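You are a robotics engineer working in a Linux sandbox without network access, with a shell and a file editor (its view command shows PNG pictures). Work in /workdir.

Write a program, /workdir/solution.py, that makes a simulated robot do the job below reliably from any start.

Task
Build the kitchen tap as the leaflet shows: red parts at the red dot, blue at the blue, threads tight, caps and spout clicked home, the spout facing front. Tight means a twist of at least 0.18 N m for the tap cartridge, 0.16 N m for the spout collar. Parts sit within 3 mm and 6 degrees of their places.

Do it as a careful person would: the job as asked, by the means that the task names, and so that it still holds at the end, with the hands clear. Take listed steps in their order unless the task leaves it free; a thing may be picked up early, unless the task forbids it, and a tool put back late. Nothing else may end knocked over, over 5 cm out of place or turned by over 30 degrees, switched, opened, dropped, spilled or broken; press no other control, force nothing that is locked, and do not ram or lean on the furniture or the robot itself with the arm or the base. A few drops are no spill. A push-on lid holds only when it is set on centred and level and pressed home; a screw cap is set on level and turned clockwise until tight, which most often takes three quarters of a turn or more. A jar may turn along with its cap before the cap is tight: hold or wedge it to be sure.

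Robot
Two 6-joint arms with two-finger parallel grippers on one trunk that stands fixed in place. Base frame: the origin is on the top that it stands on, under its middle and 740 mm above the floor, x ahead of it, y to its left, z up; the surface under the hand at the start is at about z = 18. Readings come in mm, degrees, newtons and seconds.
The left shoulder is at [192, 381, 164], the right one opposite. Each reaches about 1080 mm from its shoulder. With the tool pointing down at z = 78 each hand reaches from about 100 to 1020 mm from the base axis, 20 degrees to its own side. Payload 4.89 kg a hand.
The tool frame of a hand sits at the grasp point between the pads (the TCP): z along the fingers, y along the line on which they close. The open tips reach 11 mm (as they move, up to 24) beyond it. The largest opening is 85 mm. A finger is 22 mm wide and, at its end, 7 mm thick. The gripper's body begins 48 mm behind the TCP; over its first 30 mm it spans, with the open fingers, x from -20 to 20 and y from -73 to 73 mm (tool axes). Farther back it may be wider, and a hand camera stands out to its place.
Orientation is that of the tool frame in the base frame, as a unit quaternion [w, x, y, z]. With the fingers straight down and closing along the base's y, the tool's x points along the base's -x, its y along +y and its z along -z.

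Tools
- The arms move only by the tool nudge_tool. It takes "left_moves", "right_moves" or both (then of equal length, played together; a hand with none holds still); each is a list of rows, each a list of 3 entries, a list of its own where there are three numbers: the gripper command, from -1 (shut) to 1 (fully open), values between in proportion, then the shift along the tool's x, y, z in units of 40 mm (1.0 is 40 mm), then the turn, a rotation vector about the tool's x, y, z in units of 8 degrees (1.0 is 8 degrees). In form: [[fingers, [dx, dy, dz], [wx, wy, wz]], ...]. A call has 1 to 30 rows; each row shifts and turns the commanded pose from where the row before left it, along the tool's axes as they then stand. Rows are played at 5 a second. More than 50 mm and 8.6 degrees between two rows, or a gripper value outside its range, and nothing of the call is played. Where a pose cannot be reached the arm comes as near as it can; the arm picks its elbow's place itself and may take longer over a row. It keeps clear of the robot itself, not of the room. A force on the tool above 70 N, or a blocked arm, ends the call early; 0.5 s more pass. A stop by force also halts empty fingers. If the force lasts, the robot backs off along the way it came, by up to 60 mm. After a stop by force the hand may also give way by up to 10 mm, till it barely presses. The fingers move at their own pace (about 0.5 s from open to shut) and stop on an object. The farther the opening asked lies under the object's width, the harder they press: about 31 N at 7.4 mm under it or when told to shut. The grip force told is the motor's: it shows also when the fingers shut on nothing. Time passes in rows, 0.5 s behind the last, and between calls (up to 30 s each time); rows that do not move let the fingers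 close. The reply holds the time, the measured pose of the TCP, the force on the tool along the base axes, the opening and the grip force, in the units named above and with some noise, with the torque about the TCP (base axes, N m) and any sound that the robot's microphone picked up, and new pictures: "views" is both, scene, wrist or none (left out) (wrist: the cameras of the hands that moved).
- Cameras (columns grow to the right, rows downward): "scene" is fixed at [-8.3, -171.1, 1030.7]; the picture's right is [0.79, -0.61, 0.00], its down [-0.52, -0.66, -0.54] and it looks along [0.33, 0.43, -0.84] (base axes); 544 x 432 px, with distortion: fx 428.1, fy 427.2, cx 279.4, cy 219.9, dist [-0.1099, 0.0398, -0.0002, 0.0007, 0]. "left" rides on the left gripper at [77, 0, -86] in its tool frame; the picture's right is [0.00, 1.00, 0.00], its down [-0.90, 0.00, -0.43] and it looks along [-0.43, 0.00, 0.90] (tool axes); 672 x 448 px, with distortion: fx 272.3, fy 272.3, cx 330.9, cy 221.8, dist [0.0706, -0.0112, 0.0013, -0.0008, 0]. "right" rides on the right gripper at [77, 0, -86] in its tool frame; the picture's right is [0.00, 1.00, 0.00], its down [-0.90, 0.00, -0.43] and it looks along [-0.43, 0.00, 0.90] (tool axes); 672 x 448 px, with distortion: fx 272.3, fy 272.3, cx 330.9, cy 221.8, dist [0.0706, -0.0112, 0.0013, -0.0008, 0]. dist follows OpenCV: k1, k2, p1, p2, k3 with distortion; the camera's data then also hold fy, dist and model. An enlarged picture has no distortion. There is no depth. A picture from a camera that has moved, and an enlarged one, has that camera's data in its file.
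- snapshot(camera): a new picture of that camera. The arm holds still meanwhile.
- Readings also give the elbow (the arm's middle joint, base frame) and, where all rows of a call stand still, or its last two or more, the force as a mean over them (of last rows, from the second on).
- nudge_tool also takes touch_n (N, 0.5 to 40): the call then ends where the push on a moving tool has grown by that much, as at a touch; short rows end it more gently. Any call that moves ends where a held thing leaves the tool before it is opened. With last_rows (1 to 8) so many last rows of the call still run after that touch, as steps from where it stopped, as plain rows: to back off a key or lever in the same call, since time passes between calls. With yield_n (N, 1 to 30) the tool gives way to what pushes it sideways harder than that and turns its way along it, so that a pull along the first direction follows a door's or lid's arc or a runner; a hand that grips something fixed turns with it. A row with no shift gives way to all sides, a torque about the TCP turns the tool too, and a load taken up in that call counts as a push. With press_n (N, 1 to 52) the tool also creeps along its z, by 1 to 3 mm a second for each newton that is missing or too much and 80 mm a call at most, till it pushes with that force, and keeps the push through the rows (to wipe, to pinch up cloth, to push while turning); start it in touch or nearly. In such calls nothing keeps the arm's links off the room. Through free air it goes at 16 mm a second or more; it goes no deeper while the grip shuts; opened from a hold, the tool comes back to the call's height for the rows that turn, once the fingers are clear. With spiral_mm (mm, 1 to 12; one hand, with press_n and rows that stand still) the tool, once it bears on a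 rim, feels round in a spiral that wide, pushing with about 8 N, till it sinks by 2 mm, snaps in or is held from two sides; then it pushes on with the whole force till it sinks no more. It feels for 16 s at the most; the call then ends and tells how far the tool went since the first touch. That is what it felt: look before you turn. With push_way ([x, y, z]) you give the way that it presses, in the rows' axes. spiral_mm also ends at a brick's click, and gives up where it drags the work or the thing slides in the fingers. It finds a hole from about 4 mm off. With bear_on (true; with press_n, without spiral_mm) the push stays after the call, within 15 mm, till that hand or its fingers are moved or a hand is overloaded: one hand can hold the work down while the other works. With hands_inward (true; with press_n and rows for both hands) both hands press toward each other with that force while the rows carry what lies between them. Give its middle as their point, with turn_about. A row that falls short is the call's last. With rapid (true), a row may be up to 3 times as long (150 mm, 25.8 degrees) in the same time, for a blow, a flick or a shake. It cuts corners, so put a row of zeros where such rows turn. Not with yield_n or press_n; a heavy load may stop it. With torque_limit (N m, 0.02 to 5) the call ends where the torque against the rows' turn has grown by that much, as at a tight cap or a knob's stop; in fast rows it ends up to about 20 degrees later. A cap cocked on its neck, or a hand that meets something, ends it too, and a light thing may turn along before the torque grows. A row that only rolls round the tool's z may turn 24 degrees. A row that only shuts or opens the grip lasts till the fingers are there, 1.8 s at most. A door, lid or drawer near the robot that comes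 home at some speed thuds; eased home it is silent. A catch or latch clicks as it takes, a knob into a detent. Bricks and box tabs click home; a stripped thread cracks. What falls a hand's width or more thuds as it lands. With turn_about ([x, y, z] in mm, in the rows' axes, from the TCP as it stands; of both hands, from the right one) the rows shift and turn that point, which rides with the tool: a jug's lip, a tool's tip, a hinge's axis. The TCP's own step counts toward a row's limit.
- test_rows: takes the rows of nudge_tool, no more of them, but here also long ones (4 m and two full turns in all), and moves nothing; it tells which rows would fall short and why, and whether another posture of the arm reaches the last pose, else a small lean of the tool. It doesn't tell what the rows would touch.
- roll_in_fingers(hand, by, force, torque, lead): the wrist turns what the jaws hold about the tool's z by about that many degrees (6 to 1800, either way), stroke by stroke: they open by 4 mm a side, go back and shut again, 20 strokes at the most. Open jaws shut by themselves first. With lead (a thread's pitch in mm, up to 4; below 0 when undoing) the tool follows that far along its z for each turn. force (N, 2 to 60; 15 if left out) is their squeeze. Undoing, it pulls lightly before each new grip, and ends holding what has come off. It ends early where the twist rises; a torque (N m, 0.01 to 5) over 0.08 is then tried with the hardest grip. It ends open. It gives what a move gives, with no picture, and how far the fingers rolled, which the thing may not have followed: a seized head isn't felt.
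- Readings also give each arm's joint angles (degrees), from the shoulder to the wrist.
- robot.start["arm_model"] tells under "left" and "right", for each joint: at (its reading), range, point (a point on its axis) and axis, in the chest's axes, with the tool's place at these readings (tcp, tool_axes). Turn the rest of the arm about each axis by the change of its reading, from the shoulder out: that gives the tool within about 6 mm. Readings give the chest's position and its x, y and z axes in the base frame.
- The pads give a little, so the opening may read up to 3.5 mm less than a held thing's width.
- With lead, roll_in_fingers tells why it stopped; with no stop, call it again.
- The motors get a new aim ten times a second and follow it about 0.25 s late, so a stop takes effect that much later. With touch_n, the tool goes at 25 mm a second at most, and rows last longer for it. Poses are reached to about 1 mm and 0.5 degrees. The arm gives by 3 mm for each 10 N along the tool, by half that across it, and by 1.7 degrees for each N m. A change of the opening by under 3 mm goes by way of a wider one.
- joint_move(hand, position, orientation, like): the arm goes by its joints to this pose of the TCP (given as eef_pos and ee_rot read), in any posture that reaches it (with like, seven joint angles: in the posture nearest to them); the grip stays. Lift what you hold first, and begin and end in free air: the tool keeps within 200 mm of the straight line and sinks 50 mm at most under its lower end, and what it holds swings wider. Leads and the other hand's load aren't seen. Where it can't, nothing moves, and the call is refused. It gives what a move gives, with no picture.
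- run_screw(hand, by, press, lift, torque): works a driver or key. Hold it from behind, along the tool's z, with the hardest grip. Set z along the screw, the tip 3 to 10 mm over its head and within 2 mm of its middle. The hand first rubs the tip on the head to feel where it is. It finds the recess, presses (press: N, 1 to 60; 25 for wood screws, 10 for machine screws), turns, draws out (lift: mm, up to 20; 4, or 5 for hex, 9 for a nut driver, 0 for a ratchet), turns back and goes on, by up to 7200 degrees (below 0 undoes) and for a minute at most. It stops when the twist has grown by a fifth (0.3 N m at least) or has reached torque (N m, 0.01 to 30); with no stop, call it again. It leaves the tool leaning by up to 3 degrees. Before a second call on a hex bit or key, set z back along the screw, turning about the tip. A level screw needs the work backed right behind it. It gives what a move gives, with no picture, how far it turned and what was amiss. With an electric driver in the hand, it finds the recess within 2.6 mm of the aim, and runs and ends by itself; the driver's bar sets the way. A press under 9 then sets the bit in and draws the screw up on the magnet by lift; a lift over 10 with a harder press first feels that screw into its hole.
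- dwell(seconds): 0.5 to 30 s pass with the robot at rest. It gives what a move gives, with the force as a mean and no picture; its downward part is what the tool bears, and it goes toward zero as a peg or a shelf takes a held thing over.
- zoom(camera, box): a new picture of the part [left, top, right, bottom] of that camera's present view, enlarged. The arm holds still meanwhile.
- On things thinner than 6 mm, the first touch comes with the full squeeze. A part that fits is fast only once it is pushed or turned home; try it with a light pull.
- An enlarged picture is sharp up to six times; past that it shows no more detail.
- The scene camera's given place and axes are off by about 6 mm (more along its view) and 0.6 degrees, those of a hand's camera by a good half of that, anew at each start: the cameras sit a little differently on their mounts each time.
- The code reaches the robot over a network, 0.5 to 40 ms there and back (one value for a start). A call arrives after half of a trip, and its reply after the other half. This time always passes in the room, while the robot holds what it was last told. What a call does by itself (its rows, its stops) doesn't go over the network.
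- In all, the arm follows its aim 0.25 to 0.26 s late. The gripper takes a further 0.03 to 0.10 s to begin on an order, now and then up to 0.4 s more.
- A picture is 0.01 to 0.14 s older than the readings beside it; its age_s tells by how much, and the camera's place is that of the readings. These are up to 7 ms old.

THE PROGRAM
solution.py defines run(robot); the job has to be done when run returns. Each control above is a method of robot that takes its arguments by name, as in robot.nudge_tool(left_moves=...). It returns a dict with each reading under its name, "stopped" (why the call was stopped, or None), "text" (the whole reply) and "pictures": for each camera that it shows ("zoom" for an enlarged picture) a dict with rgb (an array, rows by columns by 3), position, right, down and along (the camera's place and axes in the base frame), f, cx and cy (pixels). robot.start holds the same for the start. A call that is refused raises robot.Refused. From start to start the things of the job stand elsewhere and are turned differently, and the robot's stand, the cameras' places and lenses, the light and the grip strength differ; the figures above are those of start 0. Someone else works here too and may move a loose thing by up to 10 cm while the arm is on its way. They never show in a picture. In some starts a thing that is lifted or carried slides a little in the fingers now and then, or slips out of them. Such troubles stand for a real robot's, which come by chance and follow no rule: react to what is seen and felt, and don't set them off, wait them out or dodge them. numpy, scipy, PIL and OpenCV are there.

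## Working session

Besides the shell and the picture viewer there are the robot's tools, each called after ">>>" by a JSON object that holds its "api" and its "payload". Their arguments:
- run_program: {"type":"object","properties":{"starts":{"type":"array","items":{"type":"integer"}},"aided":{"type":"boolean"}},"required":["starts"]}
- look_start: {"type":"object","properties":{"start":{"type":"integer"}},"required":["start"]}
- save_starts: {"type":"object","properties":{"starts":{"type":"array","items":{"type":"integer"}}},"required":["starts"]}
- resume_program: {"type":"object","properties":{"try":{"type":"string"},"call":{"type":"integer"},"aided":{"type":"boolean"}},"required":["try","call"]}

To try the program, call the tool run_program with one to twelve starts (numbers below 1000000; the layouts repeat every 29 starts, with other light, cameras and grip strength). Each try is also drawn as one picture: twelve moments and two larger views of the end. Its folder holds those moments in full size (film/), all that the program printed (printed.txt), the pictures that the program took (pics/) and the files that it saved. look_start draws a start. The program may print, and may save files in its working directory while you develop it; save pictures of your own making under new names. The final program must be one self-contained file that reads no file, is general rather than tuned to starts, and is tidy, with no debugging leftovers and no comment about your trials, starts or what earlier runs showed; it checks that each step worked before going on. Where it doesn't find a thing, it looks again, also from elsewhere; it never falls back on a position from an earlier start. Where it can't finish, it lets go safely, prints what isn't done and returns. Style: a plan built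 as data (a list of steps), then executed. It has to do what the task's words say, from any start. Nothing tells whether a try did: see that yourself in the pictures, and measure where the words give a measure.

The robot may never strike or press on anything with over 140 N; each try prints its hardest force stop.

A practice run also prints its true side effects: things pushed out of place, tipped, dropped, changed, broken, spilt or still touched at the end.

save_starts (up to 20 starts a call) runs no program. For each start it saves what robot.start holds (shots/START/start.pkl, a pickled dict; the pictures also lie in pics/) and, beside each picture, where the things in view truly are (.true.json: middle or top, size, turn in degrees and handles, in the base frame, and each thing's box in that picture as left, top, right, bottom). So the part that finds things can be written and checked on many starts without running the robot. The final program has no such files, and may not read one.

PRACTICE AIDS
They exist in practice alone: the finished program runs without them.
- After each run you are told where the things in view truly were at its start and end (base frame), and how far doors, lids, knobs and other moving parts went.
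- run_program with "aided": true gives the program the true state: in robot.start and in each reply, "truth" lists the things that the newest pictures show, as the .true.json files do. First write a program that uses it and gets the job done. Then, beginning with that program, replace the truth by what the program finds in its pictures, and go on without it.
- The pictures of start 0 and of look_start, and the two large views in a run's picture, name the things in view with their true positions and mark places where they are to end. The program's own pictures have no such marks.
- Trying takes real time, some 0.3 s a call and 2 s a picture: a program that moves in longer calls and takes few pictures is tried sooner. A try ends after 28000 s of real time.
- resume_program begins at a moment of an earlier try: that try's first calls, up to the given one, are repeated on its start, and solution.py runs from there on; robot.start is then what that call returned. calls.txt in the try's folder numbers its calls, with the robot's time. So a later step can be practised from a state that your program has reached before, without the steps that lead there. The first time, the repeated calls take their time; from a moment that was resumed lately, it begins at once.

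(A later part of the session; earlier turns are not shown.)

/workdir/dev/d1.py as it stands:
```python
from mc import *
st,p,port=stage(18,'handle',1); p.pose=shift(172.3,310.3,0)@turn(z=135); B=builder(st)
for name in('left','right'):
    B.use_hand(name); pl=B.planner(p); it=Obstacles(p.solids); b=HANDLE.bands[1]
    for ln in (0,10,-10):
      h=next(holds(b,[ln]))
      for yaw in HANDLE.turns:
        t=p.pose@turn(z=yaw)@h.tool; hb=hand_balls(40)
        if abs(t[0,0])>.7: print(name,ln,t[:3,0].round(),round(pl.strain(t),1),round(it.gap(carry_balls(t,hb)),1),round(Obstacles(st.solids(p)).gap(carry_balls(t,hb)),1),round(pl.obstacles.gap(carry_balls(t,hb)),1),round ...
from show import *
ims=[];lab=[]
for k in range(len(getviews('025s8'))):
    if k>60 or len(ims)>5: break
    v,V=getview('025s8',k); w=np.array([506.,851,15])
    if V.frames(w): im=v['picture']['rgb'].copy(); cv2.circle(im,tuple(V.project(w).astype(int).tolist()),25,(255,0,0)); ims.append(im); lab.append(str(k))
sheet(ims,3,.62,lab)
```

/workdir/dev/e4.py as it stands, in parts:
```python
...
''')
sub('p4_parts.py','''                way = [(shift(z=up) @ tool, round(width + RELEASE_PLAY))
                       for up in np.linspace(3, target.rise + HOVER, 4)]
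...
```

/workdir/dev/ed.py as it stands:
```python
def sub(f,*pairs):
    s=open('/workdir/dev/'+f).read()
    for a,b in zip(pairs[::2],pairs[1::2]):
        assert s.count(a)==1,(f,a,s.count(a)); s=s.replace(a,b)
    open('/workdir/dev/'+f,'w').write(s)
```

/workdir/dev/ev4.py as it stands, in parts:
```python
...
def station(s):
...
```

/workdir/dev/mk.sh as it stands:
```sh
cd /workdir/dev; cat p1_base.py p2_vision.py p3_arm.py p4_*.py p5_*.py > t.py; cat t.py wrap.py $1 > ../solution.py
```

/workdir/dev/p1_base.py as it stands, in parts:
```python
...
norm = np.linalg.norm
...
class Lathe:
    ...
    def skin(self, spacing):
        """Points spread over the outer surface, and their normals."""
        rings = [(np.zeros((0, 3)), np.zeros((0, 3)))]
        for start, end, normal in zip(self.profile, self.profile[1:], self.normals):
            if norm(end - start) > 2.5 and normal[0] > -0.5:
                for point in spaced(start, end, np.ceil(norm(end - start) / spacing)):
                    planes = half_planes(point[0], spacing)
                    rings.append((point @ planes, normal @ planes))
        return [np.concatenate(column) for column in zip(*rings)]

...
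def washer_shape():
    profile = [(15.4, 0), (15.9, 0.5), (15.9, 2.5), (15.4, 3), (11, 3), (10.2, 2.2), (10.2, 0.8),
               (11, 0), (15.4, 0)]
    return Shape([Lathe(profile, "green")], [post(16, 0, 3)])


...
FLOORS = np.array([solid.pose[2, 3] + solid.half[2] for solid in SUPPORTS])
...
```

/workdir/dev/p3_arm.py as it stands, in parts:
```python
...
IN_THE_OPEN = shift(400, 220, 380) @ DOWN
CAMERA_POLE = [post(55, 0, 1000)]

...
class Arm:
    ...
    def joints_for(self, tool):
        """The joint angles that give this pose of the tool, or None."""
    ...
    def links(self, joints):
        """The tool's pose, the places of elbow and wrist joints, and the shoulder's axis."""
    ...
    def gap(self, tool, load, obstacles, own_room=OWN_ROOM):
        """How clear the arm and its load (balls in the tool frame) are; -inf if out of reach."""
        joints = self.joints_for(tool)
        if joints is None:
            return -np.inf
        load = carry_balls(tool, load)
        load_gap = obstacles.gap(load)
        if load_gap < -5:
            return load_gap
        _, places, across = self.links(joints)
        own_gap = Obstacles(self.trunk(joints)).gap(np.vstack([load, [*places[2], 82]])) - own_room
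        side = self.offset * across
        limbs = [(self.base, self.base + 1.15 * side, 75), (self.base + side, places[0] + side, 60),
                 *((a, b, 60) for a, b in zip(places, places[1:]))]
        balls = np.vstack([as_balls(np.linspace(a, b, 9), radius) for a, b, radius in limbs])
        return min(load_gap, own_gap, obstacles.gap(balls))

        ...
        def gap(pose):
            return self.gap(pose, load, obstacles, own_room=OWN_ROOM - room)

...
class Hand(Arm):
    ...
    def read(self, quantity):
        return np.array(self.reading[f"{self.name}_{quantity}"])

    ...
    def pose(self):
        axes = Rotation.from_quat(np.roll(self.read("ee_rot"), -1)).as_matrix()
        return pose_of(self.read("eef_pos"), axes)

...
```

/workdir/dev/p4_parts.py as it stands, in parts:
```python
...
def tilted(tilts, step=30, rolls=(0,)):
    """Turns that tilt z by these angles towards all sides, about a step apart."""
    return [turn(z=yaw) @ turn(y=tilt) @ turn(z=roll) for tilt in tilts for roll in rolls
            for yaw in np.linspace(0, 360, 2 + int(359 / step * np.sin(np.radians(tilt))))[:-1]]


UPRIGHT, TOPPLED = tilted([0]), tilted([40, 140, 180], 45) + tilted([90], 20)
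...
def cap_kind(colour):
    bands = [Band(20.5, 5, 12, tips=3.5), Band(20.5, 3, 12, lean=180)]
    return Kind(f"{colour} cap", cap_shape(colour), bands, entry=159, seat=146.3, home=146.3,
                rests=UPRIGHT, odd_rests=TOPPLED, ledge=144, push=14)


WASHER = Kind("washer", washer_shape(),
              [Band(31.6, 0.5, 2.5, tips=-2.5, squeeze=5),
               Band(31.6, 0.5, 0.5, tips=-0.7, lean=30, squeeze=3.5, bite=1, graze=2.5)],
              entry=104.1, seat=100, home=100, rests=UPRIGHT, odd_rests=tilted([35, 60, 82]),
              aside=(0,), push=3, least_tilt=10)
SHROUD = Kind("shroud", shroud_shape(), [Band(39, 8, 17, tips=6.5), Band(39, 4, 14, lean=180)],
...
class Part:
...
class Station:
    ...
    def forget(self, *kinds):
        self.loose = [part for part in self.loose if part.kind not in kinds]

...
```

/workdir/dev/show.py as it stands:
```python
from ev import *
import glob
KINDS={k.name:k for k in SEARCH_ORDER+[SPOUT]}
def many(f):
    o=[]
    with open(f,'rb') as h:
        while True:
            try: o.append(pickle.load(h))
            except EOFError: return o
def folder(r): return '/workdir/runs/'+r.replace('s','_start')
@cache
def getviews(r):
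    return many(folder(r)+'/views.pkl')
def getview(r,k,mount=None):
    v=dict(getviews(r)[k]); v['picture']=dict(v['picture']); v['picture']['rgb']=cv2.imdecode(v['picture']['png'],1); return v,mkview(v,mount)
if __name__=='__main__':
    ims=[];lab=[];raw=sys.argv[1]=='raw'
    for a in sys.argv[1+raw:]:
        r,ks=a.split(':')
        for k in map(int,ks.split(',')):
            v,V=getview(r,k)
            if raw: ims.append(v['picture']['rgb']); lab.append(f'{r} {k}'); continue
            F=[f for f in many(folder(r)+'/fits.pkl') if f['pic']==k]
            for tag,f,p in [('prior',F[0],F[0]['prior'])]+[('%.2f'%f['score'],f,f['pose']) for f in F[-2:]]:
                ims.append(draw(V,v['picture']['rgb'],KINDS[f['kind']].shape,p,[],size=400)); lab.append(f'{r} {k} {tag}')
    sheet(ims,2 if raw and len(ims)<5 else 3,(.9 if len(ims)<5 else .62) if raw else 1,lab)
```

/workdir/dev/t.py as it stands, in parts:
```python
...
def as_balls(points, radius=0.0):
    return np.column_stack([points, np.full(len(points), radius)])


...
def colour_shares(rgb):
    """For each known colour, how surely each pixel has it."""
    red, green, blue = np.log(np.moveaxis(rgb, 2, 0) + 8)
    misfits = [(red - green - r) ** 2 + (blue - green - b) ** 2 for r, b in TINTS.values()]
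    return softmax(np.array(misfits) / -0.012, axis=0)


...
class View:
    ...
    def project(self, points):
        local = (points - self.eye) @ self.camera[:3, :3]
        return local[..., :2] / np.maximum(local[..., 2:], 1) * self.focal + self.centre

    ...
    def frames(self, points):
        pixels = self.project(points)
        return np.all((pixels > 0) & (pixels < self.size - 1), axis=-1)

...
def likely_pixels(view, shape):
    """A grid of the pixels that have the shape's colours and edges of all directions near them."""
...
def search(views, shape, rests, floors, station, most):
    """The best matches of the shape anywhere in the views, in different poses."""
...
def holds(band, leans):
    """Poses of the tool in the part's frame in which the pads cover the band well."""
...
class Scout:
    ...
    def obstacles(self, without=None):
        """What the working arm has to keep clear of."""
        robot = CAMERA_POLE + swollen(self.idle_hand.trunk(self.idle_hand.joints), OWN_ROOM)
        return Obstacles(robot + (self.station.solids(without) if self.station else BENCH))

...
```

View /workdir/dev/v.png

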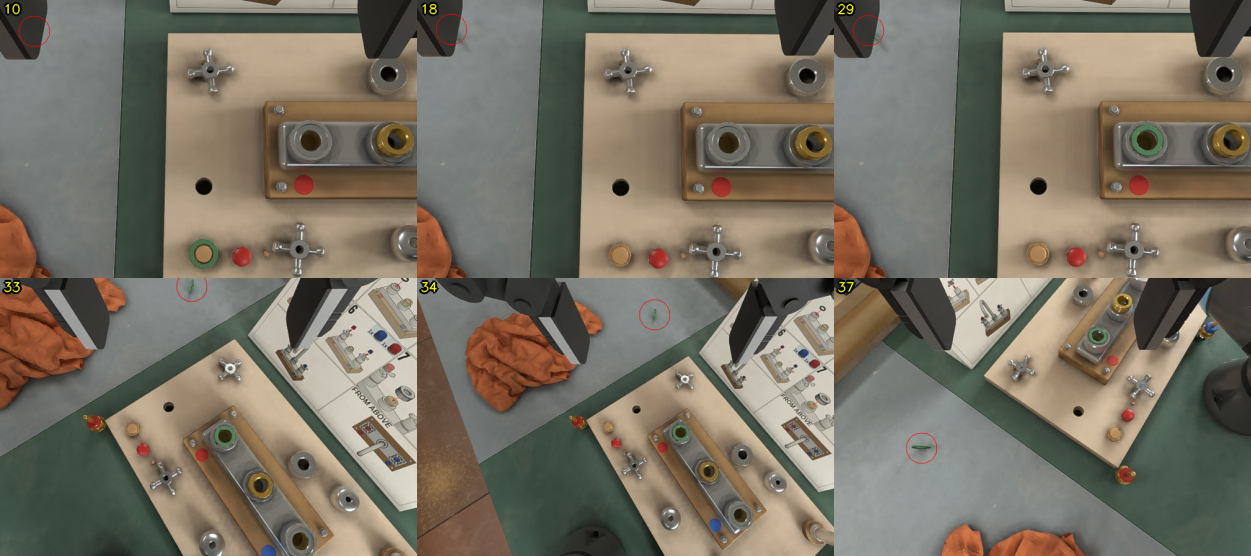

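```bash
cd /workdir/dev; export OMP_NUM_THREADS=1; cat > e5.py <<'E'
from ed import sub
sub('p3_arm.py','''                 *((a, b, 60) for a, b in zip(places, places[1:]))]''','''                 *zip(places, places[1:], (44, 60, 60))]''')
sub('p4_parts.py','''rests=UPRIGHT, odd_rests=tilted([35, 60, 82]),
              aside''','''rests=UPRIGHT,
              odd_rests=tilted([35, 65]) + tilted([90], 14), aside''')
sub('p1_base.py','''(15.4, 0), (15.9, 0.5), (15.9, 2.5), (15.4, 3)''','''(15.4, 0), (15.9, 0.5), (15.9, 2.5), (15.4, 3)''','norm(end - start) > 2.5 and','norm(end - start) > 0.6 * min(np.ptp(self.profile[:, 1]), 4.2) and')
E
python3 e5.py; sh mk.sh; sed -i '/^from show/,$d' d1.py; python3 d1.py 0 | grep right; cat > d2.py <<'E'
from mc import *
from show import *
st=station(8); st.forget(WASHER)
for r,w,ks in (('025s8',[506.,851,15],[(31,32,33,34),(35,36,37,38)]),('024s8',[193.,650,15],None)):
    w=np.array(w)
    if not ks:
        L=open(folder(r)+'/log.txt').read().split('\n'); e=sorted({int(l.split()[2][1:]) for l in L if ' seen ' in l})[2:5]; ks=[range(k-3,k+1) for k in e]
    for kk in ks:
        Vs=[getview(r,k)[1] for k in kk]; t0=time.time()
        M=search(Vs,WASHER.shape,WASHER.rests+WASHER.odd_rests,FLOORS,st,16)[:6]
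        print(r,kk,[(round(m.score,2),round(norm(Part(WASHER,m.pose).middle-w))) for m in M],round(time.time()-t0))
        for V in Vs:
            if V.frames(w):
                c,rr=V.project(w).astype(int); lp=likely_pixels(V,WASHER.shape); print('   green px',V.colour_shares[2,max(0,rr-20):rr+20,max(0,c-20):c+20].sum().round(),'likely',len(lp) and norm(lp-[c,rr],axis=1).min().round())
E
python3 d2.py 0 | sed 's/np.float64//g'
```

```text
right 0 [ 1. -0.  0.] 3.8 0.4 4.3 4.3 -10.5 inf
right 0 [-1.  0.  0.] 3.2 0.4 4.3 0.3 -10.5 inf
right 10 [ 1. -0.  0.] 5.2 -0.3 4.3 4.3 -11.1 inf
right 10 [-1.  0.  0.] 4.6 -0.3 4.3 4.3 -7.3 inf
right -10 [ 1. -0. -0.] 5.3 -0.3 4.3 4.3 -7.3 inf
right -10 [-1.  0. -0.] 4.7 -0.3 4.3 -3.0 -11.1 inf
025s8 (31, 32, 33, 34) [((0.2), 340), ((0.2), 331), ((0.17), 329), ((0.12), 339), ((0.11), 336), ((0.09), 345)] 4
   green px 24.0 likely 225.0
   green px 8.0 likely 177.0
025s8 (35, 36, 37, 38) [((0.58), 1), ((0.58), 1), ((0.58), 1), ((0.54), 2), ((0.52), 2), ((0.52), 1)] 2
   green px 79.0 likely 1.0
   green px 37.0 likely 0.0
024s8 range(27, 31) [((0.75), 28), ((0.73), 20), ((0.73), 3), ((0.73), 28), ((0.66), 4), ((0.65), 28)] 1
   green px 285.0 likely 1.0
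024s8 range(31, 35) [((0.62), 2), ((0.54), 32), ((0.53), 2), ((0.51), 23), ((0.49), 31), ((0.46), 24)] 5
   green px 58.0 likely 0.0
   green px 35.0 likely 0.0
   green px 114.0 likely 0.0
   green px 69.0 likely 4.0
024s8 range(35, 39) [((0.79), 20), ((0.74), 4), ((0.73), 4), ((0.73), 29), ((0.7), 28), ((0.65), 8)] 3
   green px 89.0 likely 2.0
   green px 49.0 likely 0.0
```

```bash
cd /workdir/dev; export OMP_NUM_THREADS=1; cat >> d1.py <<'E'
H=B.hand; t=p.pose@next(holds(b,[0])).tool; j=H.joints_for(t); _,P,ac=H.links(j); side=H.offset*ac; print(P.round(),side.round())
for a,b_,r in [(H.base,H.base+1.15*side,75),(H.base+side,P[0]+side,60),*zip(P,P[1:],(44,60,60))]: print(r,pl.obstacles.gap(as_balls(np.linspace(a,b_,9),r)))
E
python3 d1.py 0 | tail -9
```

```text
[[ 156. -144.  473.]
 [ 266.  172.  269.]
 [ 139.  216.  269.]
 [ 172.  310.  269.]] [-127.   44.    0.]
75 30.0
60 -10.515865140071483
44 30.0
60 30.0
60 18.037871139306958
```

```bash
cd /workdir/dev; sed -i 's/CAMERA_POLE = \[post(55, 0, 1000)\]/CAMERA_POLE = [post(40, 0, 1000)]/' p3_arm.py; sh mk.sh; OMP_NUM_THREADS=1 python3 ev4.py 0 26
```

```text
0 10  cart(r166 c27 w8 1s b15 t15 p13 g7.7)
26 14  cart(r180 c26 w8 1s b10 t10 p13 g5.8) ASIDE cart(r539 c54 w30 4s b80 t9 p13 g4.3)
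```

>>> {"api": "run_program", "payload": {"starts": [93,96,98,99,108,112,88,89,95,97,103,115]}}

```text
start 93: the program ran to its end; ended at 2020 s after 815 calls; force stops 0; side effects: none; picture: runs/026_start93/film.png
truly, at the start (base frame, mm): fibre washer middle [233.0, 435.0, 37.0], turned -90.0 degrees; valve shroud middle [451.0, 244.0, 39.0], turned 14.0 degrees; cross handle middle [387.0, 430.0, 34.0], turned -147.0 degrees; fibre washer middle [233.0, 45.0, 37.0], turned -90.0 degrees; valve shroud middle [323.0, 52.0, 39.0], turned -42.0 degrees; cross handle middle [233.0, 195.0, 34.0], turned -45.0 degrees; tap cartridge middle [136.0, 176.0, 38.0], turned -12.0 degrees; index cap middle [253.0, 469.0, 34.0], turned 50.0 degrees; tap cartridge middle [174.0, 345.0, 38.0], turned 151.0 degrees; index cap middle [264.0, 110.0, 34.0], turned -88.0 degrees; spout collar middle [270.0, 332.0, 35.0], turned 96.0 degrees; tap spout middle [506.0, -11.0, 119.0], turned 50.0 degrees; leg tube middle [383.0, -95.0, 58.0], turned -90.0 degrees; leg tube middle [458.0, -95.0, 58.0], turned -90.0 degrees; leg tube middle [308.0, -95.0, 58.0], turned -90.0 degrees; orange t-shirt middle [170.0, 755.0, 19.0], its own corners (two of the hem, then the upper outer ends) [[242.0, 801.0, 2.0], [261.0, 790.0, 2.0], [208.0, 705.0, 1.0], [234.0, 707.0, 2.0]], the middle of its top edge [75.0, 744.0, 21.0], 23% lying open
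truly, at the end (base frame, mm): fibre washer middle [348.0, 325.0, 101.0], turned 105.0 degrees; valve shroud middle [349.0, 325.0, 117.0], turned 14.0 degrees; cross handle middle [348.0, 325.0, 138.0], turned -135.0 degrees; valve shroud middle [348.0, 154.0, 117.0], turned -42.0 degrees; cross handle middle [348.0, 155.0, 138.0], turned -45.0 degrees; index cap middle [348.0, 325.0, 155.0], turned -142.0 degrees; tap cartridge middle [348.0, 155.0, 121.0], turned 178.0 degrees; index cap middle [348.0, 155.0, 155.0], turned -88.0 degrees; spout collar middle [348.0, 240.0, 103.0], turned 96.0 degrees; tap spout middle [369.0, 227.0, 82.0], turned -94.0 degrees; tap leaflet middle [612.0, 265.0, 133.0], turned -90.0 degrees; leg tube middle [308.0, -95.0, 58.0], turned -90.0 degrees; leg tube middle [383.0, -95.0, 58.0], turned -90.0 degrees; leg tube middle [233.0, -95.0, 58.0], turned -90.0 degrees; leg tube middle [458.0, -95.0, 58.0], turned -90.0 degrees
Attempt 1 to fit the handle at the blue port: stopped in row 2 (left hand): the held thing left the tool; the commanded pose is now the measured one
Attempt 1 to fit the collar at the middle port: there is no way to take it
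Attempt 1 to fit the spout at the middle port: it is not to be seen between the fingers
Attempt 2 to fit the spout at the middle port: stopped in row 4 (left hand): the held thing left the tool; the commanded pose is now the measured one
Attempt 3 to fit the spout at the middle port: no spout is to be seen
Attempt 4 to fit the spout at the middle port: no spout is to be seen
Attempt 5 to fit the spout at the middle port: no spout is to be seen
Not done: fit the spout at the middle port; check the red handle; check the blue handle; take the hand away
clock 2019.7 calls 815 pics 217 cpu 617

start 96: the program ran to its end; ended at 955 s after 432 calls; force stops 0; side effects: none; picture: runs/026_start96/film.png
truly, at the start (base frame, mm): valve shroud middle [438.0, 88.0, 39.0], turned 13.0 degrees; cross handle middle [458.0, 435.0, 34.0], turned -70.0 degrees; fibre washer middle [233.0, 45.0, 37.0], turned -90.0 degrees; valve shroud middle [448.0, 194.0, 39.0], turned 54.0 degrees; cross handle middle [221.0, 184.0, 34.0], turned 169.0 degrees; tap cartridge middle [177.0, 88.0, 38.0], turned 83.0 degrees; index cap middle [285.0, 400.0, 34.0], turned -106.0 degrees; tap cartridge middle [136.0, 221.0, 38.0], turned -123.0 degrees; index cap middle [233.0, 80.0, 34.0], turned -45.0 degrees; spout collar middle [450.0, 331.0, 35.0], turned 71.0 degrees; tap spout middle [506.0, -11.0, 119.0], turned 50.0 degrees; leg tube middle [383.0, -95.0, 58.0], turned -90.0 degrees; leg tube middle [458.0, -95.0, 58.0], turned -90.0 degrees; leg tube middle [308.0, -95.0, 58.0], turned -90.0 degrees; leg tube middle [233.0, -95.0, 58.0], turned -90.0 degrees; leg socket middle [383.0, -175.0, 24.0], turned -90.0 degrees
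truly, at the end (base frame, mm): valve shroud middle [348.0, 155.0, 117.0], turned 13.0 degrees; cross handle middle [348.0, 325.0, 138.0], turned -45.0 degrees; valve shroud middle [348.0, 325.0, 117.0], turned 54.0 degrees; cross handle middle [348.0, 155.0, 138.0], turned 135.0 degrees; index cap middle [348.0, 325.0, 155.0], turned -109.0 degrees; index cap middle [348.0, 155.0, 155.0], turned -47.0 degrees; spout collar middle [348.0, 240.0, 103.0], turned 71.0 degrees; tap spout middle [289.0, 240.0, 195.0], turned -90.0 degrees
The tap is built.
clock 955.4 calls 432 pics 78 cpu 89

start 98: the program ran to its end; ended at 1011 s after 446 calls; force stops 0; side effects: none; picture: runs/026_start98/film.png
truly, at the start (base frame, mm): fibre washer middle [233.0, 435.0, 37.0], turned -90.0 degrees; valve shroud middle [472.0, 332.0, 39.0], turned 173.0 degrees; cross handle middle [378.0, 424.0, 34.0], turned -33.0 degrees; fibre washer middle [233.0, 45.0, 37.0], turned -90.0 degrees; valve shroud middle [433.0, 224.0, 39.0], turned 135.0 degrees; cross handle middle [385.0, 55.0, 34.0], turned 94.0 degrees; tap cartridge middle [270.0, 561.0, 12.0], turned -176.0 degrees; index cap middle [249.0, 400.0, 34.0], turned 31.0 degrees; tap cartridge middle [157.0, 222.0, 38.0], turned 176.0 degrees; index cap middle [234.0, 187.0, 38.0], turned -72.0 degrees; spout collar middle [251.0, 267.0, 35.0], turned -88.0 degrees; tap spout middle [506.0, -11.0, 119.0], turned 50.0 degrees; leg tube middle [383.0, -95.0, 58.0], turned -90.0 degrees; leg tube middle [458.0, -95.0, 58.0], turned -90.0 degrees; leg tube middle [308.0, -95.0, 58.0], turned -90.0 degrees; leg tube middle [233.0, -95.0, 58.0], turned -90.0 degrees
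truly, at the end (base frame, mm): fibre washer middle [348.0, 325.0, 101.0], turned -88.0 degrees; valve shroud middle [349.0, 325.0, 117.0], turned 170.0 degrees; cross handle middle [348.0, 325.0, 138.0], turned 45.0 degrees; valve shroud middle [349.0, 155.0, 117.0], turned 135.0 degrees; cross handle middle [348.0, 155.0, 138.0], turned 134.0 degrees; tap cartridge middle [348.0, 325.0, 121.0], turned -47.0 degrees; index cap middle [348.0, 325.0, 155.0], turned 33.0 degrees; index cap middle [348.0, 155.0, 155.0], turned -17.0 degrees; spout collar middle [348.0, 240.0, 103.0], turned -88.0 degrees; tap spout middle [289.0, 240.0, 195.0], turned -90.0 degrees
The tap is built.
clock 1010.8 calls 446 pics 78 cpu 96

start 99: the program ran to its end; ended at 1063 s after 465 calls; force stops 0; side effects: none; picture: runs/026_start99/film.png
truly, at the start (base frame, mm): fibre washer middle [233.0, 435.0, 37.0], turned -90.0 degrees; valve shroud middle [428.0, 338.0, 39.0], turned -86.0 degrees; cross handle middle [418.0, 420.0, 34.0], turned 18.0 degrees; fibre washer middle [233.0, 45.0, 37.0], turned -90.0 degrees; valve shroud middle [250.0, 315.0, 39.0], turned 1.0 degrees; cross handle middle [236.0, 219.0, 34.0], turned -67.0 degrees; tap cartridge middle [391.0, 513.0, 38.0], turned 44.0 degrees; index cap middle [341.0, 398.0, 34.0], turned -85.0 degrees; tap cartridge middle [135.0, 83.0, 38.0], turned -142.0 degrees; index cap middle [231.0, 140.0, 34.0], turned -105.0 degrees; spout collar middle [452.0, 214.0, 35.0], turned 91.0 degrees; tap spout middle [506.0, -11.0, 119.0], turned 50.0 degrees; orange t-shirt middle [171.0, 755.0, 19.0], its own corners (two of the hem, then the upper outer ends) [[242.0, 801.0, 2.0], [261.0,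 790.0, 2.0], [208.0, 705.0, 1.0], [234.0, 707.0, 2.0]], the middle of its top edge [75.0, 744.0, 21.0], 23% lying open; leg tube middle [383.0, -95.0, 58.0], turned -90.0 degrees; leg tube middle [458.0, -95.0, 58.0], turned -90.0 degrees; leg tube middle [308.0, -95.0, 58.0], turned -90.0 degrees
truly, at the end (base frame, mm): fibre washer middle [348.0, 325.0, 101.0], turned 105.0 degrees; valve shroud middle [349.0, 155.0, 117.0], turned -87.0 degrees; cross handle middle [348.0, 325.0, 138.0], turned 45.0 degrees; valve shroud middle [348.0, 325.0, 117.0], turned 4.0 degrees; cross handle middle [348.0, 155.0, 138.0], turned -135.0 degrees; tap cartridge middle [348.0, 325.0, 121.0], turned 8.0 degrees; index cap middle [348.0, 325.0, 155.0], turned -93.0 degrees; index cap middle [348.0, 155.0, 155.0], turned -110.0 degrees; spout collar middle [348.0, 240.0, 103.0], turned 93.0 degrees; tap spout middle [289.0, 240.0, 195.0], turned -90.0 degrees
Attempt 1 to fit the shroud at the red port: stopped in row 11 (left hand): the force on the tool changed by as much as was asked; the commanded pose now lies on the row's line, as far along as the tool got
The tap is built.
clock 1062.9 calls 465 pics 89 cpu 120

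start 108: the program ran to its end; ended at 1045 s after 463 calls; force stops 0; side effects: none; picture: runs/026_start108/film.png
truly, at the start (base frame, mm): fibre washer middle [233.0, 435.0, 37.0], turned -90.0 degrees; valve shroud middle [454.0, 232.0, 39.0], turned 64.0 degrees; cross handle middle [453.0, 394.0, 34.0], turned -97.0 degrees; fibre washer middle [233.0, 45.0, 37.0], turned -90.0 degrees; valve shroud middle [443.0, 140.0, 39.0], turned 70.0 degrees; cross handle middle [248.0, 205.0, 34.0], turned 18.0 degrees; tap cartridge middle [365.0, 514.0, 38.0], turned -176.0 degrees; index cap middle [250.0, 469.0, 34.0], turned -107.0 degrees; tap cartridge middle [178.0, 117.0, 38.0], turned -30.0 degrees; index cap middle [271.0, 99.0, 34.0], turned -116.0 degrees; spout collar middle [337.0, 55.0, 35.0], turned -164.0 degrees; tap spout middle [506.0, -11.0, 119.0], turned 50.0 degrees; leg tube middle [458.0, -95.0, 58.0], turned -90.0 degrees; leg tube middle [383.0, -95.0, 58.0], turned -90.0 degrees; leg tube middle [308.0, -95.0, 58.0], turned -90.0 degrees; leg socket middle [458.0, -175.0, 24.0], turned -90.0 degrees
truly, at the end (base frame, mm): fibre washer middle [348.0, 326.0, 101.0], turned 87.0 degrees; valve shroud middle [348.0, 325.0, 117.0], turned 64.0 degrees; cross handle middle [348.0, 325.0, 138.0], turned -135.0 degrees; valve shroud middle [348.0, 155.0, 117.0], turned 55.0 degrees; cross handle middle [348.0, 155.0, 138.0], turned -45.0 degrees; tap cartridge middle [348.0, 325.0, 121.0], turned 146.0 degrees; index cap middle [348.0, 325.0, 155.0], turned 56.0 degrees; index cap middle [348.0, 155.0, 155.0], turned -118.0 degrees; spout collar middle [348.0, 240.0, 103.0], turned -162.0 degrees; tap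 spout middle [289.0, 240.0, 195.0], turned -90.0 degrees
Attempt 1 to fit the shroud at the blue port: stopped in row 7 (left hand): the held thing left the tool; the commanded pose is now the measured one
The tap is built.
clock 1045.2 calls 463 pics 87 cpu 115

start 112: the program ran to its end; ended at 956 s after 424 calls; force stops 0; side effects: none; picture: runs/026_start112/film.png
truly, at the start (base frame, mm): fibre washer middle [233.0, 435.0, 37.0], turned -90.0 degrees; valve shroud middle [315.0, 438.0, 39.0], turned -94.0 degrees; cross handle middle [459.0, 378.0, 34.0], turned -69.0 degrees; fibre washer middle [233.0, 45.0, 37.0], turned -90.0 degrees; valve shroud middle [309.0, 81.0, 39.0], turned -52.0 degrees; cross handle middle [256.0, 185.0, 35.0], turned -103.0 degrees; tap cartridge middle [169.0, 327.0, 38.0], turned -51.0 degrees; index cap middle [252.0, 279.0, 34.0], turned -89.0 degrees; tap cartridge middle [166.0, 115.0, 38.0], turned 124.0 degrees; index cap middle [250.0, 89.0, 34.0], turned -88.0 degrees; spout collar middle [445.0, 177.0, 35.0], turned -63.0 degrees; tap spout middle [506.0, -11.0, 119.0], turned 50.0 degrees; leg tube middle [383.0, -95.0, 58.0], turned -90.0 degrees; leg tube middle [458.0, -95.0, 58.0], turned -90.0 degrees; leg tube middle [308.0, -95.0, 58.0], turned -90.0 degrees; leg tube middle [233.0, -95.0, 58.0], turned -90.0 degrees
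truly, at the end (base frame, mm): fibre washer middle [348.0, 325.0, 101.0], turned 105.0 degrees; valve shroud middle [348.0, 325.0, 117.0], turned -93.0 degrees; cross handle middle [348.0, 325.0, 138.0], turned 45.0 degrees; fibre washer middle [348.0, 155.0, 101.0], turned -90.0 degrees; valve shroud middle [348.0, 155.0, 117.0], turned -52.0 degrees; cross handle middle [348.0, 155.0, 138.0], turned -135.0 degrees; tap cartridge middle [348.0, 325.0, 121.0], turned 166.0 degrees; index cap middle [348.0, 325.0, 155.0], turned -89.0 degrees; tap cartridge middle [348.0, 155.0, 121.0], turned 116.0 degrees; index cap middle [348.0, 155.0, 155.0], turned -88.0 degrees; spout collar middle [348.0, 240.0, 103.0], turned -64.0 degrees; tap spout middle [289.0, 239.0, 195.0], turned -89.0 degrees
The tap is built.
clock 955.6 calls 424 pics 76 cpu 92

start 88: the program ran to its end; ended at 1043 s after 463 calls; force stops 0; side effects: none; picture: runs/026_start88/film.png
truly, at the start (base frame, mm): fibre washer middle [233.0, 635.0, 37.0], turned -90.0 degrees; valve shroud middle [433.0, 301.0, 39.0], turned 43.0 degrees; cross handle middle [430.0, 635.0, 34.0], turned -67.0 degrees; fibre washer middle [233.0, 245.0, 37.0], turned -90.0 degrees; valve shroud middle [443.0, 544.0, 39.0], turned 49.0 degrees; cross handle middle [222.0, 362.0, 34.0], turned -47.0 degrees; tap cartridge middle [123.0, 642.0, 12.0], turned -87.0 degrees; index cap middle [262.0, 489.0, 34.0], turned 74.0 degrees; tap cartridge middle [393.0, 159.0, 38.0], turned 124.0 degrees; index cap middle [242.0, 284.0, 34.0], turned -32.0 degrees; spout collar middle [452.0, 378.0, 35.0], turned 62.0 degrees; tap spout middle [506.0, 189.0, 119.0], turned 50.0 degrees; leg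 tube middle [458.0, 105.0, 58.0], turned -90.0 degrees; leg tube middle [383.0, 105.0, 58.0], turned -90.0 degrees; leg socket middle [458.0, 25.0, 24.0], turned -90.0 degrees; leg tube middle [308.0, 105.0, 58.0], turned -90.0 degrees
truly, at the end (base frame, mm): 
Attempt 1 to fit the handle at the red port: stopped in row 8 (left hand): the held thing left the tool; the commanded pose is now the measured one
Attempt 1 to fit the blue cap at the blue port: the fingers did not close on it
Attempt 2 to fit the blue cap at the blue port: it stopped 12 mm short of its seat
Attempt 3 to fit the blue cap at the blue port: it stopped 12 mm short of its seat
Attempt 4 to fit the blue cap at the blue port: it stopped 12 mm short of its seat
Not done: fit the blue cap at the blue port; fit the collar at the middle port; fit the spout at the middle port; check the red handle; check the blue handle; take the hand away
clock 1043.4 calls 463 pics 88 cpu 145

start 89: the program ran to its end; ended at 982 s after 429 calls; force stops 0; side effects: none; picture: runs/026_start89/film.png
truly, at the start (base frame, mm): fibre washer middle [233.0, 635.0, 37.0], turned -90.0 degrees; valve shroud middle [240.0, 479.0, 39.0], turned -47.0 degrees; cross handle middle [458.0, 594.0, 34.0], turned -177.0 degrees; fibre washer middle [233.0, 245.0, 37.0], turned -90.0 degrees; valve shroud middle [372.0, 291.0, 39.0], turned 93.0 degrees; cross handle middle [257.0, 396.0, 34.0], turned -68.0 degrees; tap cartridge middle [201.0, 758.0, 12.0], turned -166.0 degrees; index cap middle [315.0, 638.0, 34.0], turned -45.0 degrees; tap cartridge middle [174.0, 174.0, 38.0], turned 142.0 degrees; index cap middle [254.0, 319.0, 34.0], turned -83.0 degrees; spout collar middle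 [443.0, 469.0, 35.0], turned 147.0 degrees; tap spout middle [506.0, 189.0, 119.0], turned 50.0 degrees; leg tube middle [383.0, 105.0, 58.0], turned -90.0 degrees; leg tube middle [458.0, 105.0, 58.0], turned -90.0 degrees; leg tube middle [308.0, 105.0, 58.0], turned -90.0 degrees; leg socket middle [383.0, 25.0, 24.0], turned -90.0 degrees
truly, at the end (base frame, mm): fibre washer middle [348.0, 524.0, 101.0], turned -90.0 degrees; valve shroud middle [348.0, 524.0, 117.0], turned -47.0 degrees; cross handle middle [348.0, 525.0, 138.0], turned 135.0 degrees; valve shroud middle [348.0, 354.0, 117.0], turned 90.0 degrees; cross handle middle [348.0, 355.0, 138.0], turned -45.0 degrees; tap cartridge middle [348.0, 525.0, 121.0], turned -95.0 degrees; index cap middle [348.0, 525.0, 155.0], turned -44.0 degrees; index cap middle [348.0, 355.0, 155.0], turned -83.0 degrees; spout collar middle [348.0, 440.0, 103.0], turned 148.0 degrees; tap spout middle [289.0, 440.0, 195.0], turned -90.0 degrees
The tap is built.
clock 982.5 calls 429 pics 76 cpu 94

start 95: the program ran to its end; ended at 1010 s after 427 calls; force stops 0; side effects: none; picture: runs/026_start95/film.png
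truly, at the start (base frame, mm): fibre washer middle [233.0, 635.0, 37.0], turned -90.0 degrees; valve shroud middle [244.0, 409.0, 42.0], turned -115.0 degrees; cross handle middle [445.0, 627.0, 34.0], turned -83.0 degrees; fibre washer middle [233.0, 245.0, 37.0], turned -90.0 degrees; valve shroud middle [457.0, 338.0, 39.0], turned -119.0 degrees; cross handle middle [238.0, 530.0, 34.0], turned 84.0 degrees; tap cartridge middle [183.0, 684.0, 38.0], turned -3.0 degrees; index cap middle [230.0, 593.0, 34.0], turned -90.0 degrees; tap cartridge middle [182.0, 337.0, 38.0], turned 85.0 degrees; index cap middle [278.0, 279.0, 34.0], turned 14.0 degrees; spout collar middle [439.0, 416.0, 35.0], turned -43.0 degrees; tap spout middle [506.0, 189.0, 119.0], turned 50.0 degrees; leg tube middle [383.0, 105.0, 58.0], turned -90.0 degrees; leg tube middle [458.0, 105.0, 58.0], turned -90.0 degrees; leg tube middle [308.0, 105.0, 58.0], turned -90.0 degrees; leg socket middle [383.0, 25.0, 24.0], turned -90.0 degrees
truly, at the end (base frame, mm): fibre washer middle [349.0, 525.0, 101.0], turned -92.0 degrees; valve shroud middle [349.0, 525.0, 117.0], turned 34.0 degrees; cross handle middle [348.0, 355.0, 138.0], turned -45.0 degrees; valve shroud middle [348.0, 355.0, 117.0], turned -119.0 degrees; cross handle middle [348.0, 525.0, 138.0], turned -135.0 degrees; tap cartridge middle [348.0, 525.0, 121.0], turned -56.0 degrees; index cap middle [348.0, 525.0, 155.0], turned -93.0 degrees; index cap middle [348.0, 355.0, 155.0], turned 17.0 degrees; spout collar middle [348.0, 440.0, 103.0], turned -35.0 degrees; tap spout middle [289.0, 439.0, 195.0], turned -89.0 degrees
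truly, parts that move: glue gun switch turns from 0 (shut) to 90 (open) degrees: 0 at the start, 0 to 0 on the way, 0 at the end
The tap is built.
clock 1010.2 calls 427 pics 76 cpu 103

start 97: the program ran to its end; ended at 1432 s after 661 calls; force stops 0; side effects: none; picture: runs/026_start97/film.png
truly, at the start (base frame, mm): fibre washer middle [233.0, 635.0, 37.0], turned -90.0 degrees; valve shroud middle [461.0, 395.0, 39.0], turned 158.0 degrees; cross handle middle [446.0, 641.0, 37.0], turned -83.0 degrees; fibre washer middle [233.0, 245.0, 37.0], turned -90.0 degrees; valve shroud middle [454.0, 329.0, 39.0], turned 21.0 degrees; cross handle middle [233.0, 395.0, 34.0], turned -45.0 degrees; tap cartridge middle [241.0, 762.0, 12.0], turned 170.0 degrees; index cap middle [250.0, 545.0, 34.0], turned 25.0 degrees; tap cartridge middle [155.0, 210.0, 38.0], turned -26.0 degrees; index cap middle [326.0, 248.0, 34.0], turned -169.0 degrees; spout collar middle [246.0, 485.0, 35.0], turned -87.0 degrees; tap spout middle [506.0, 189.0, 119.0], turned 50.0 degrees; leg tube middle [383.0, 105.0, 58.0], turned -90.0 degrees; leg tube middle [458.0, 105.0, 58.0], turned -90.0 degrees; leg tube middle [308.0, 105.0, 58.0], turned -90.0 degrees; orange t-shirt middle [171.0, 955.0, 19.0], its own corners (two of the hem, then the upper outer ends) [[242.0, 1001.0, 2.0], [261.0, 990.0, 2.0], [208.0, 905.0, 1.0], [234.0, 907.0, 2.0]], the middle of its top edge [75.0, 944.0, 21.0], 23% lying open
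truly, at the end (base frame, mm): fibre washer middle [347.0, 525.0, 101.0], turned -85.0 degrees; valve shroud middle [348.0, 526.0, 117.0], turned 158.0 degrees; cross handle middle [348.0, 525.0, 138.0], turned 46.0 degrees; valve shroud middle [348.0, 355.0, 117.0], turned 21.0 degrees; cross handle middle [348.0, 355.0, 138.0], turned -45.0 degrees; tap cartridge middle [348.0, 525.0, 121.0], turned 33.0 degrees; index cap middle [348.0, 525.0, 155.0], turned 22.0 degrees; index cap middle [348.0, 355.0, 155.0], turned -172.0 degrees; spout collar middle [348.0, 440.0, 103.0], turned -87.0 degrees; tap spout middle [338.0, 440.0, 74.0], turned -90.0 degrees
Attempt 1 to fit the blue cap at the blue port: the fingers did not close on it
Attempt 1 to fit the spout at the middle port: the fingers did not close on it
Attempt 2 to fit the spout at the middle port: no spout is to be seen
Attempt 3 to fit the spout at the middle port: no spout is to be seen
Attempt 4 to fit the spout at the middle port: no spout is to be seen
Not done: fit the spout at the middle port; check the red handle; check the blue handle; take the hand away
clock 1432.4 calls 661 pics 154 cpu 242

start 103: the program ran to its end; ended at 980 s after 437 calls; force stops 0; side effects: none; picture: runs/026_start103/film.png
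truly, at the start (base frame, mm): fibre washer middle [233.0, 385.0, 37.0], turned -90.0 degrees; valve shroud middle [389.0, 354.0, 39.0], turned 6.0 degrees; cross handle middle [443.0, 98.0, 34.0], turned 28.0 degrees; fibre washer middle [233.0, -5.0, 37.0], turned -90.0 degrees; valve shroud middle [297.0, 21.0, 39.0], turned 127.0 degrees; cross handle middle [225.0, 209.0, 34.0], turned 142.0 degrees; tap cartridge middle [139.0, 211.0, 38.0], turned -59.0 degrees; index cap middle [259.0, 347.0, 34.0], turned -93.0 degrees; tap cartridge middle [83.0, 57.0, 38.0], turned 24.0 degrees; index cap middle [229.0, 129.0, 34.0], turned -76.0 degrees; spout collar middle [459.0, 244.0, 35.0], turned -132.0 degrees; tap spout middle [506.0, -61.0, 119.0], turned 50.0 degrees; leg tube middle [383.0, -145.0, 58.0], turned -90.0 degrees; leg tube middle [458.0, -145.0, 58.0], turned -90.0 degrees; leg tube middle [308.0, -145.0, 58.0], turned -90.0 degrees; leg tube middle [233.0, -145.0, 58.0], turned -90.0 degrees
truly, at the end (base frame, mm): valve shroud middle [348.0, 275.0, 117.0], turned 6.0 degrees; cross handle middle [348.0, 105.0, 138.0], turned -45.0 degrees; valve shroud middle [348.0, 105.0, 117.0], turned 126.0 degrees; cross handle middle [348.0, 275.0, 138.0], turned 135.0 degrees; index cap middle [348.0, 275.0, 155.0], turned -91.0 degrees; index cap middle [348.0, 105.0, 155.0], turned -74.0 degrees; spout collar middle [348.0, 190.0, 103.0], turned -125.0 degrees; tap spout middle [289.0, 190.0, 195.0], turned -90.0 degrees
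The tap is built.
clock 980.1 calls 437 pics 78 cpu 98

start 115: the program ran to its end; ended at 1112 s after 488 calls; force stops 0; side effects: none; picture: runs/026_start115/film.png
truly, at the start (base frame, mm): fibre washer middle [233.0, 635.0, 37.0], turned -90.0 degrees; valve shroud middle [364.0, 638.0, 39.0], turned -101.0 degrees; cross handle middle [458.0, 635.0, 34.0], turned -70.0 degrees; fibre washer middle [233.0, 245.0, 37.0], turned -90.0 degrees; valve shroud middle [442.0, 358.0, 39.0], turned -97.0 degrees; cross handle middle [223.0, 457.0, 34.0], turned -52.0 degrees; tap cartridge middle [156.0, 692.0, 38.0], turned 117.0 degrees; index cap middle [255.0, 568.0, 34.0], turned 52.0 degrees; tap cartridge middle [334.0, 143.0, 20.0], turned 58.0 degrees; index cap middle [246.0, 360.0, 34.0], turned 27.0 degrees; spout collar middle [390.0, 261.0, 35.0], turned 69.0 degrees; tap spout middle [506.0, 189.0, 119.0], turned 50.0 degrees; leg tube middle [383.0, 105.0, 58.0], turned -90.0 degrees; leg tube middle [458.0, 105.0, 58.0], turned -90.0 degrees; leg tube middle [308.0, 105.0, 58.0], turned -90.0 degrees; leg socket middle [383.0, 25.0, 24.0], turned -90.0 degrees
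truly, at the end (base frame, mm): fibre washer middle [348.0, 525.0, 101.0], turned -90.0 degrees; valve shroud middle [349.0, 525.0, 117.0], turned -101.0 degrees; cross handle middle [348.0, 355.0, 138.0], turned -45.0 degrees; valve shroud middle [348.0, 355.0, 117.0], turned -102.0 degrees; cross handle middle [348.0, 525.0, 138.0], turned -45.0 degrees; tap cartridge middle [348.0, 525.0, 121.0], turned 50.0 degrees; index cap middle [348.0, 525.0, 155.0], turned 51.0 degrees; index cap middle [348.0, 355.0, 155.0], turned 26.0 degrees; spout collar middle [348.0, 440.0, 103.0], turned 71.0 degrees; tap spout middle [289.0, 439.0, 195.0], turned -89.0 degrees
Attempt 1 to fit the blue cartridge at the blue port: it is no longer where it was
The tap is built.
clock 1111.5 calls 488 pics 92 cpu 139
```

```bash
cd /workdir/runs; f(){ grep -m1 -A$3 "== $2" 026_start$1/log.txt | grep -v ' seen \| from ' | cut -c1-180; echo; }; f 88 "fit the blue cap" 26; f 97 "fit the blue cap" 22; f 97 "fit the spout" 20; f 93 "fit the spout" 18
```

```text
363 816 p68 == fit the blue cap at the blue port
366 820 p69 measure blue cap 0.95 [242.35,283.57,35.05] 3.24 26.00
366 820 p69 grasp 30.36 20.50 33.50 6.76 10.00 True
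369 826 p70 measure blue cap 0.91 [241.82,284.16,35.15] 4.01 26.00
369 826 p70 grasp 27.50 20.50 33.50 4.01 0.00 True
372 837 p71 measure blue cap 0.91 [242.03,283.68,34.73] 2.48 26.00
372 837 p71 grasp 29.39 20.50 33.50 5.00 5.00 True
375 844 p72 measure blue cap 0.93 [242.02,283.96,34.47] 0.73 26.00
375 844 p72 grasp 26.56 20.50 33.50 5.00 5.00 True
379 850 p72 ['heard: thud']
382 853 p72 closed 12.30 20.50 [0.0,0.46,-0.09] [0.0,0.0,0.7] 0.1
382 853 p72 TROUBLE the fingers did not close on it
382 853 p72 == fit the blue cap at the blue port
390 865 p74 examine blue cap 0.33 [0.64,-0.76,-15.28] [-5.14,-0.22,-9.02]
407 894 p81 study blue cap 0.86 0.72 [329.52,218.1,36.21] 3.84
407 894 p81 measure blue cap 0.86 [329.47,218.11,36.22] 4.49 26.00
407 894 p81 grasp 23.36 20.50 33.50 0.49 4.00 True
410 906 p82 measure blue cap 0.85 [329.37,218.0,36.15] 3.10 26.00
410 906 p82 grasp 21.74 20.50 33.50 0.80 3.00 True
417 917 p82 closed 20.30 20.50 [-0.16,0.28,-0.05] [2.0,0.6,-0.3] 32.8
421 922 p83 in hand blue cap 0.91 [0.19,-0.67,0.59] 0.86 [0.1,0.0,1.66] 0.91 [0.05,-0.3,1.1] 9.44

323 704 p56 == fit the blue cap at the blue port
326 711 p57 measure blue cap 0.96 [326.29,247.59,34.96] 3.08 26.00
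326 711 p57 grasp 22.43 20.50 33.50 0.08 3.00 True
329 716 p58 measure blue cap 0.93 [326.26,247.58,34.48] 2.47 26.00
329 716 p58 grasp 20.44 20.50 33.50 0.00 0.00 True
336 725 p58 closed 12.60 20.50 [-0.27,0.1,0.48] [0.5,-0.3,-0.6] 0.1
336 725 p58 TROUBLE the fingers did not close on it
336 725 p58 == fit the blue cap at the blue port
344 737 p60 examine blue cap 0.32 [0.32,-0.29,-14.78] [-3.96,1.0,-1.9]
363 773 p67 study blue cap 0.92 0.57 [399.86,286.7,34.72] 2.34
363 773 p67 measure blue cap 0.93 [399.8,286.67,34.64] 1.31 26.00
363 773 p67 grasp 24.10 20.50 33.50 0.00 0.00 True
366 782 p68 measure blue cap 0.91 [399.71,286.46,34.55] 0.36 26.00
366 782 p68 grasp 21.10 20.50 33.50 0.00 0.00 True
373 791 p68 closed 20.90 20.50 [0.3,-0.2,-0.32] [0.1,-0.4,-0.4] 18.4
377 795 p69 in hand blue cap 0.93 [0.27,-0.28,-0.13] 0.92 [0.35,-0.05,-0.37] 0.93 [0.27,-0.28,-0.13] 1.52
377 795 p69   chose firm

434 978 p76 == fit the spout at the middle port
437 984 p77 measure spout 0.83 [506.57,189.45,119.47] 2.19 None
437 984 p77 grasp 13.41 21 34.00 2.30 0.00 True
440 988 p78 measure spout 0.73 [506.01,189.73,118.2] 2.36 None
440 988 p78 grasp 11.42 21 34.00 2.30 0.00 True
447 996 p78 closed 21.10 21 [0.26,-0.09,0.0] [-0.1,0.9,0.5] 16.8
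452 1008 p79 in hand spout 0.25 [-0.13,-0.35,0.15] 0.26 [0.0,-0.36,0.22] 0.42 [18.8,-1.85,-35.15] 6.35
452 1008 p79   chose loose
455 1010 p80 in hand spout 0.38 [0.26,-0.08,-0.21] 0.39 [0.02,-0.3,-6.22] 0.49 [-4.76,-1.57,-15.4] 4.77
455 1010 p80   chose loose
458 1013 p81 in hand spout 0.43 [-0.29,0.09,0.19] 0.45 [0.01,-0.39,-3.17] 0.51 [-9.45,-0.83,-7.98] 0.21
458 1013 p81   chose loose
461 1016 p82 in hand spout 0.46 [-0.09,-0.09,0.07] 0.47 [-0.02,-0.21,-0.17] 0.49 [-5.49,-0.78,-5.39] 0.80
461 1016 p82   chose firm
463 1019 p82 over [-0.28,0.17,36.9] 10.58
464 1024 p82 pressed -43.10 False [0.0,0.7,-2.1]
465 1025 p82 ['heard: thud']
474 1036 p82 closed 12.20 21 [-0.0,0.03,0.32] [0.4,-0.9,0.5] 0.0
474 1036 p82 TROUBLE the fingers did not close on it
474 1036 p82 == fit the spout at the middle port

494 1168 p103 == fit the spout at the middle port
497 1175 p104 measure spout 0.39 [503.03,-4.55,116.65] 3.04 None
503 1184 p106 study spout 0.68 0.14 [506.41,-10.37,117.25] 2.20
503 1184 p106 measure spout 0.68 [506.41,-10.31,117.24] 2.20 None
503 1184 p106 grasp 13.45 21 34.00 2.30 0.00 True
506 1191 p107 measure spout 0.66 [506.39,-10.32,117.31] 2.24 None
506 1191 p107 grasp 11.45 21 34.00 2.30 0.00 True
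513 1200 p107 closed 20.60 21 [-0.25,-0.5,-0.19] [-0.7,-0.1,0.7] 22.1
517 1209 p108 in hand spout 0.26 [-0.03,-0.11,0.03] 0.25 [0.0,-0.22,1.66] 0.33 [13.93,-0.12,16.31] 2.92
517 1209 p108   chose firm
517 1209 p108 == fit the spout at the middle port
521 1213 p109 in hand spout 0.29 [0.48,0.03,-0.36] 0.27 [-0.03,-0.21,1.72] 0.38 [0.77,0.7,-10.54] 2.50
521 1213 p109   chose loose
524 1216 p110 in hand spout 0.31 [0.24,0.08,-0.22] 0.29 [-0.03,0.06,-0.55] 0.44 [3.83,0.33,-2.86] 6.55
524 1216 p110   chose loose
527 1219 p111 in hand spout 0.42 [-0.2,0.87,0.12] 0.45 [0.01,0.55,-7.64] 0.47 [-0.37,0.64,-8.18] 1.73
```

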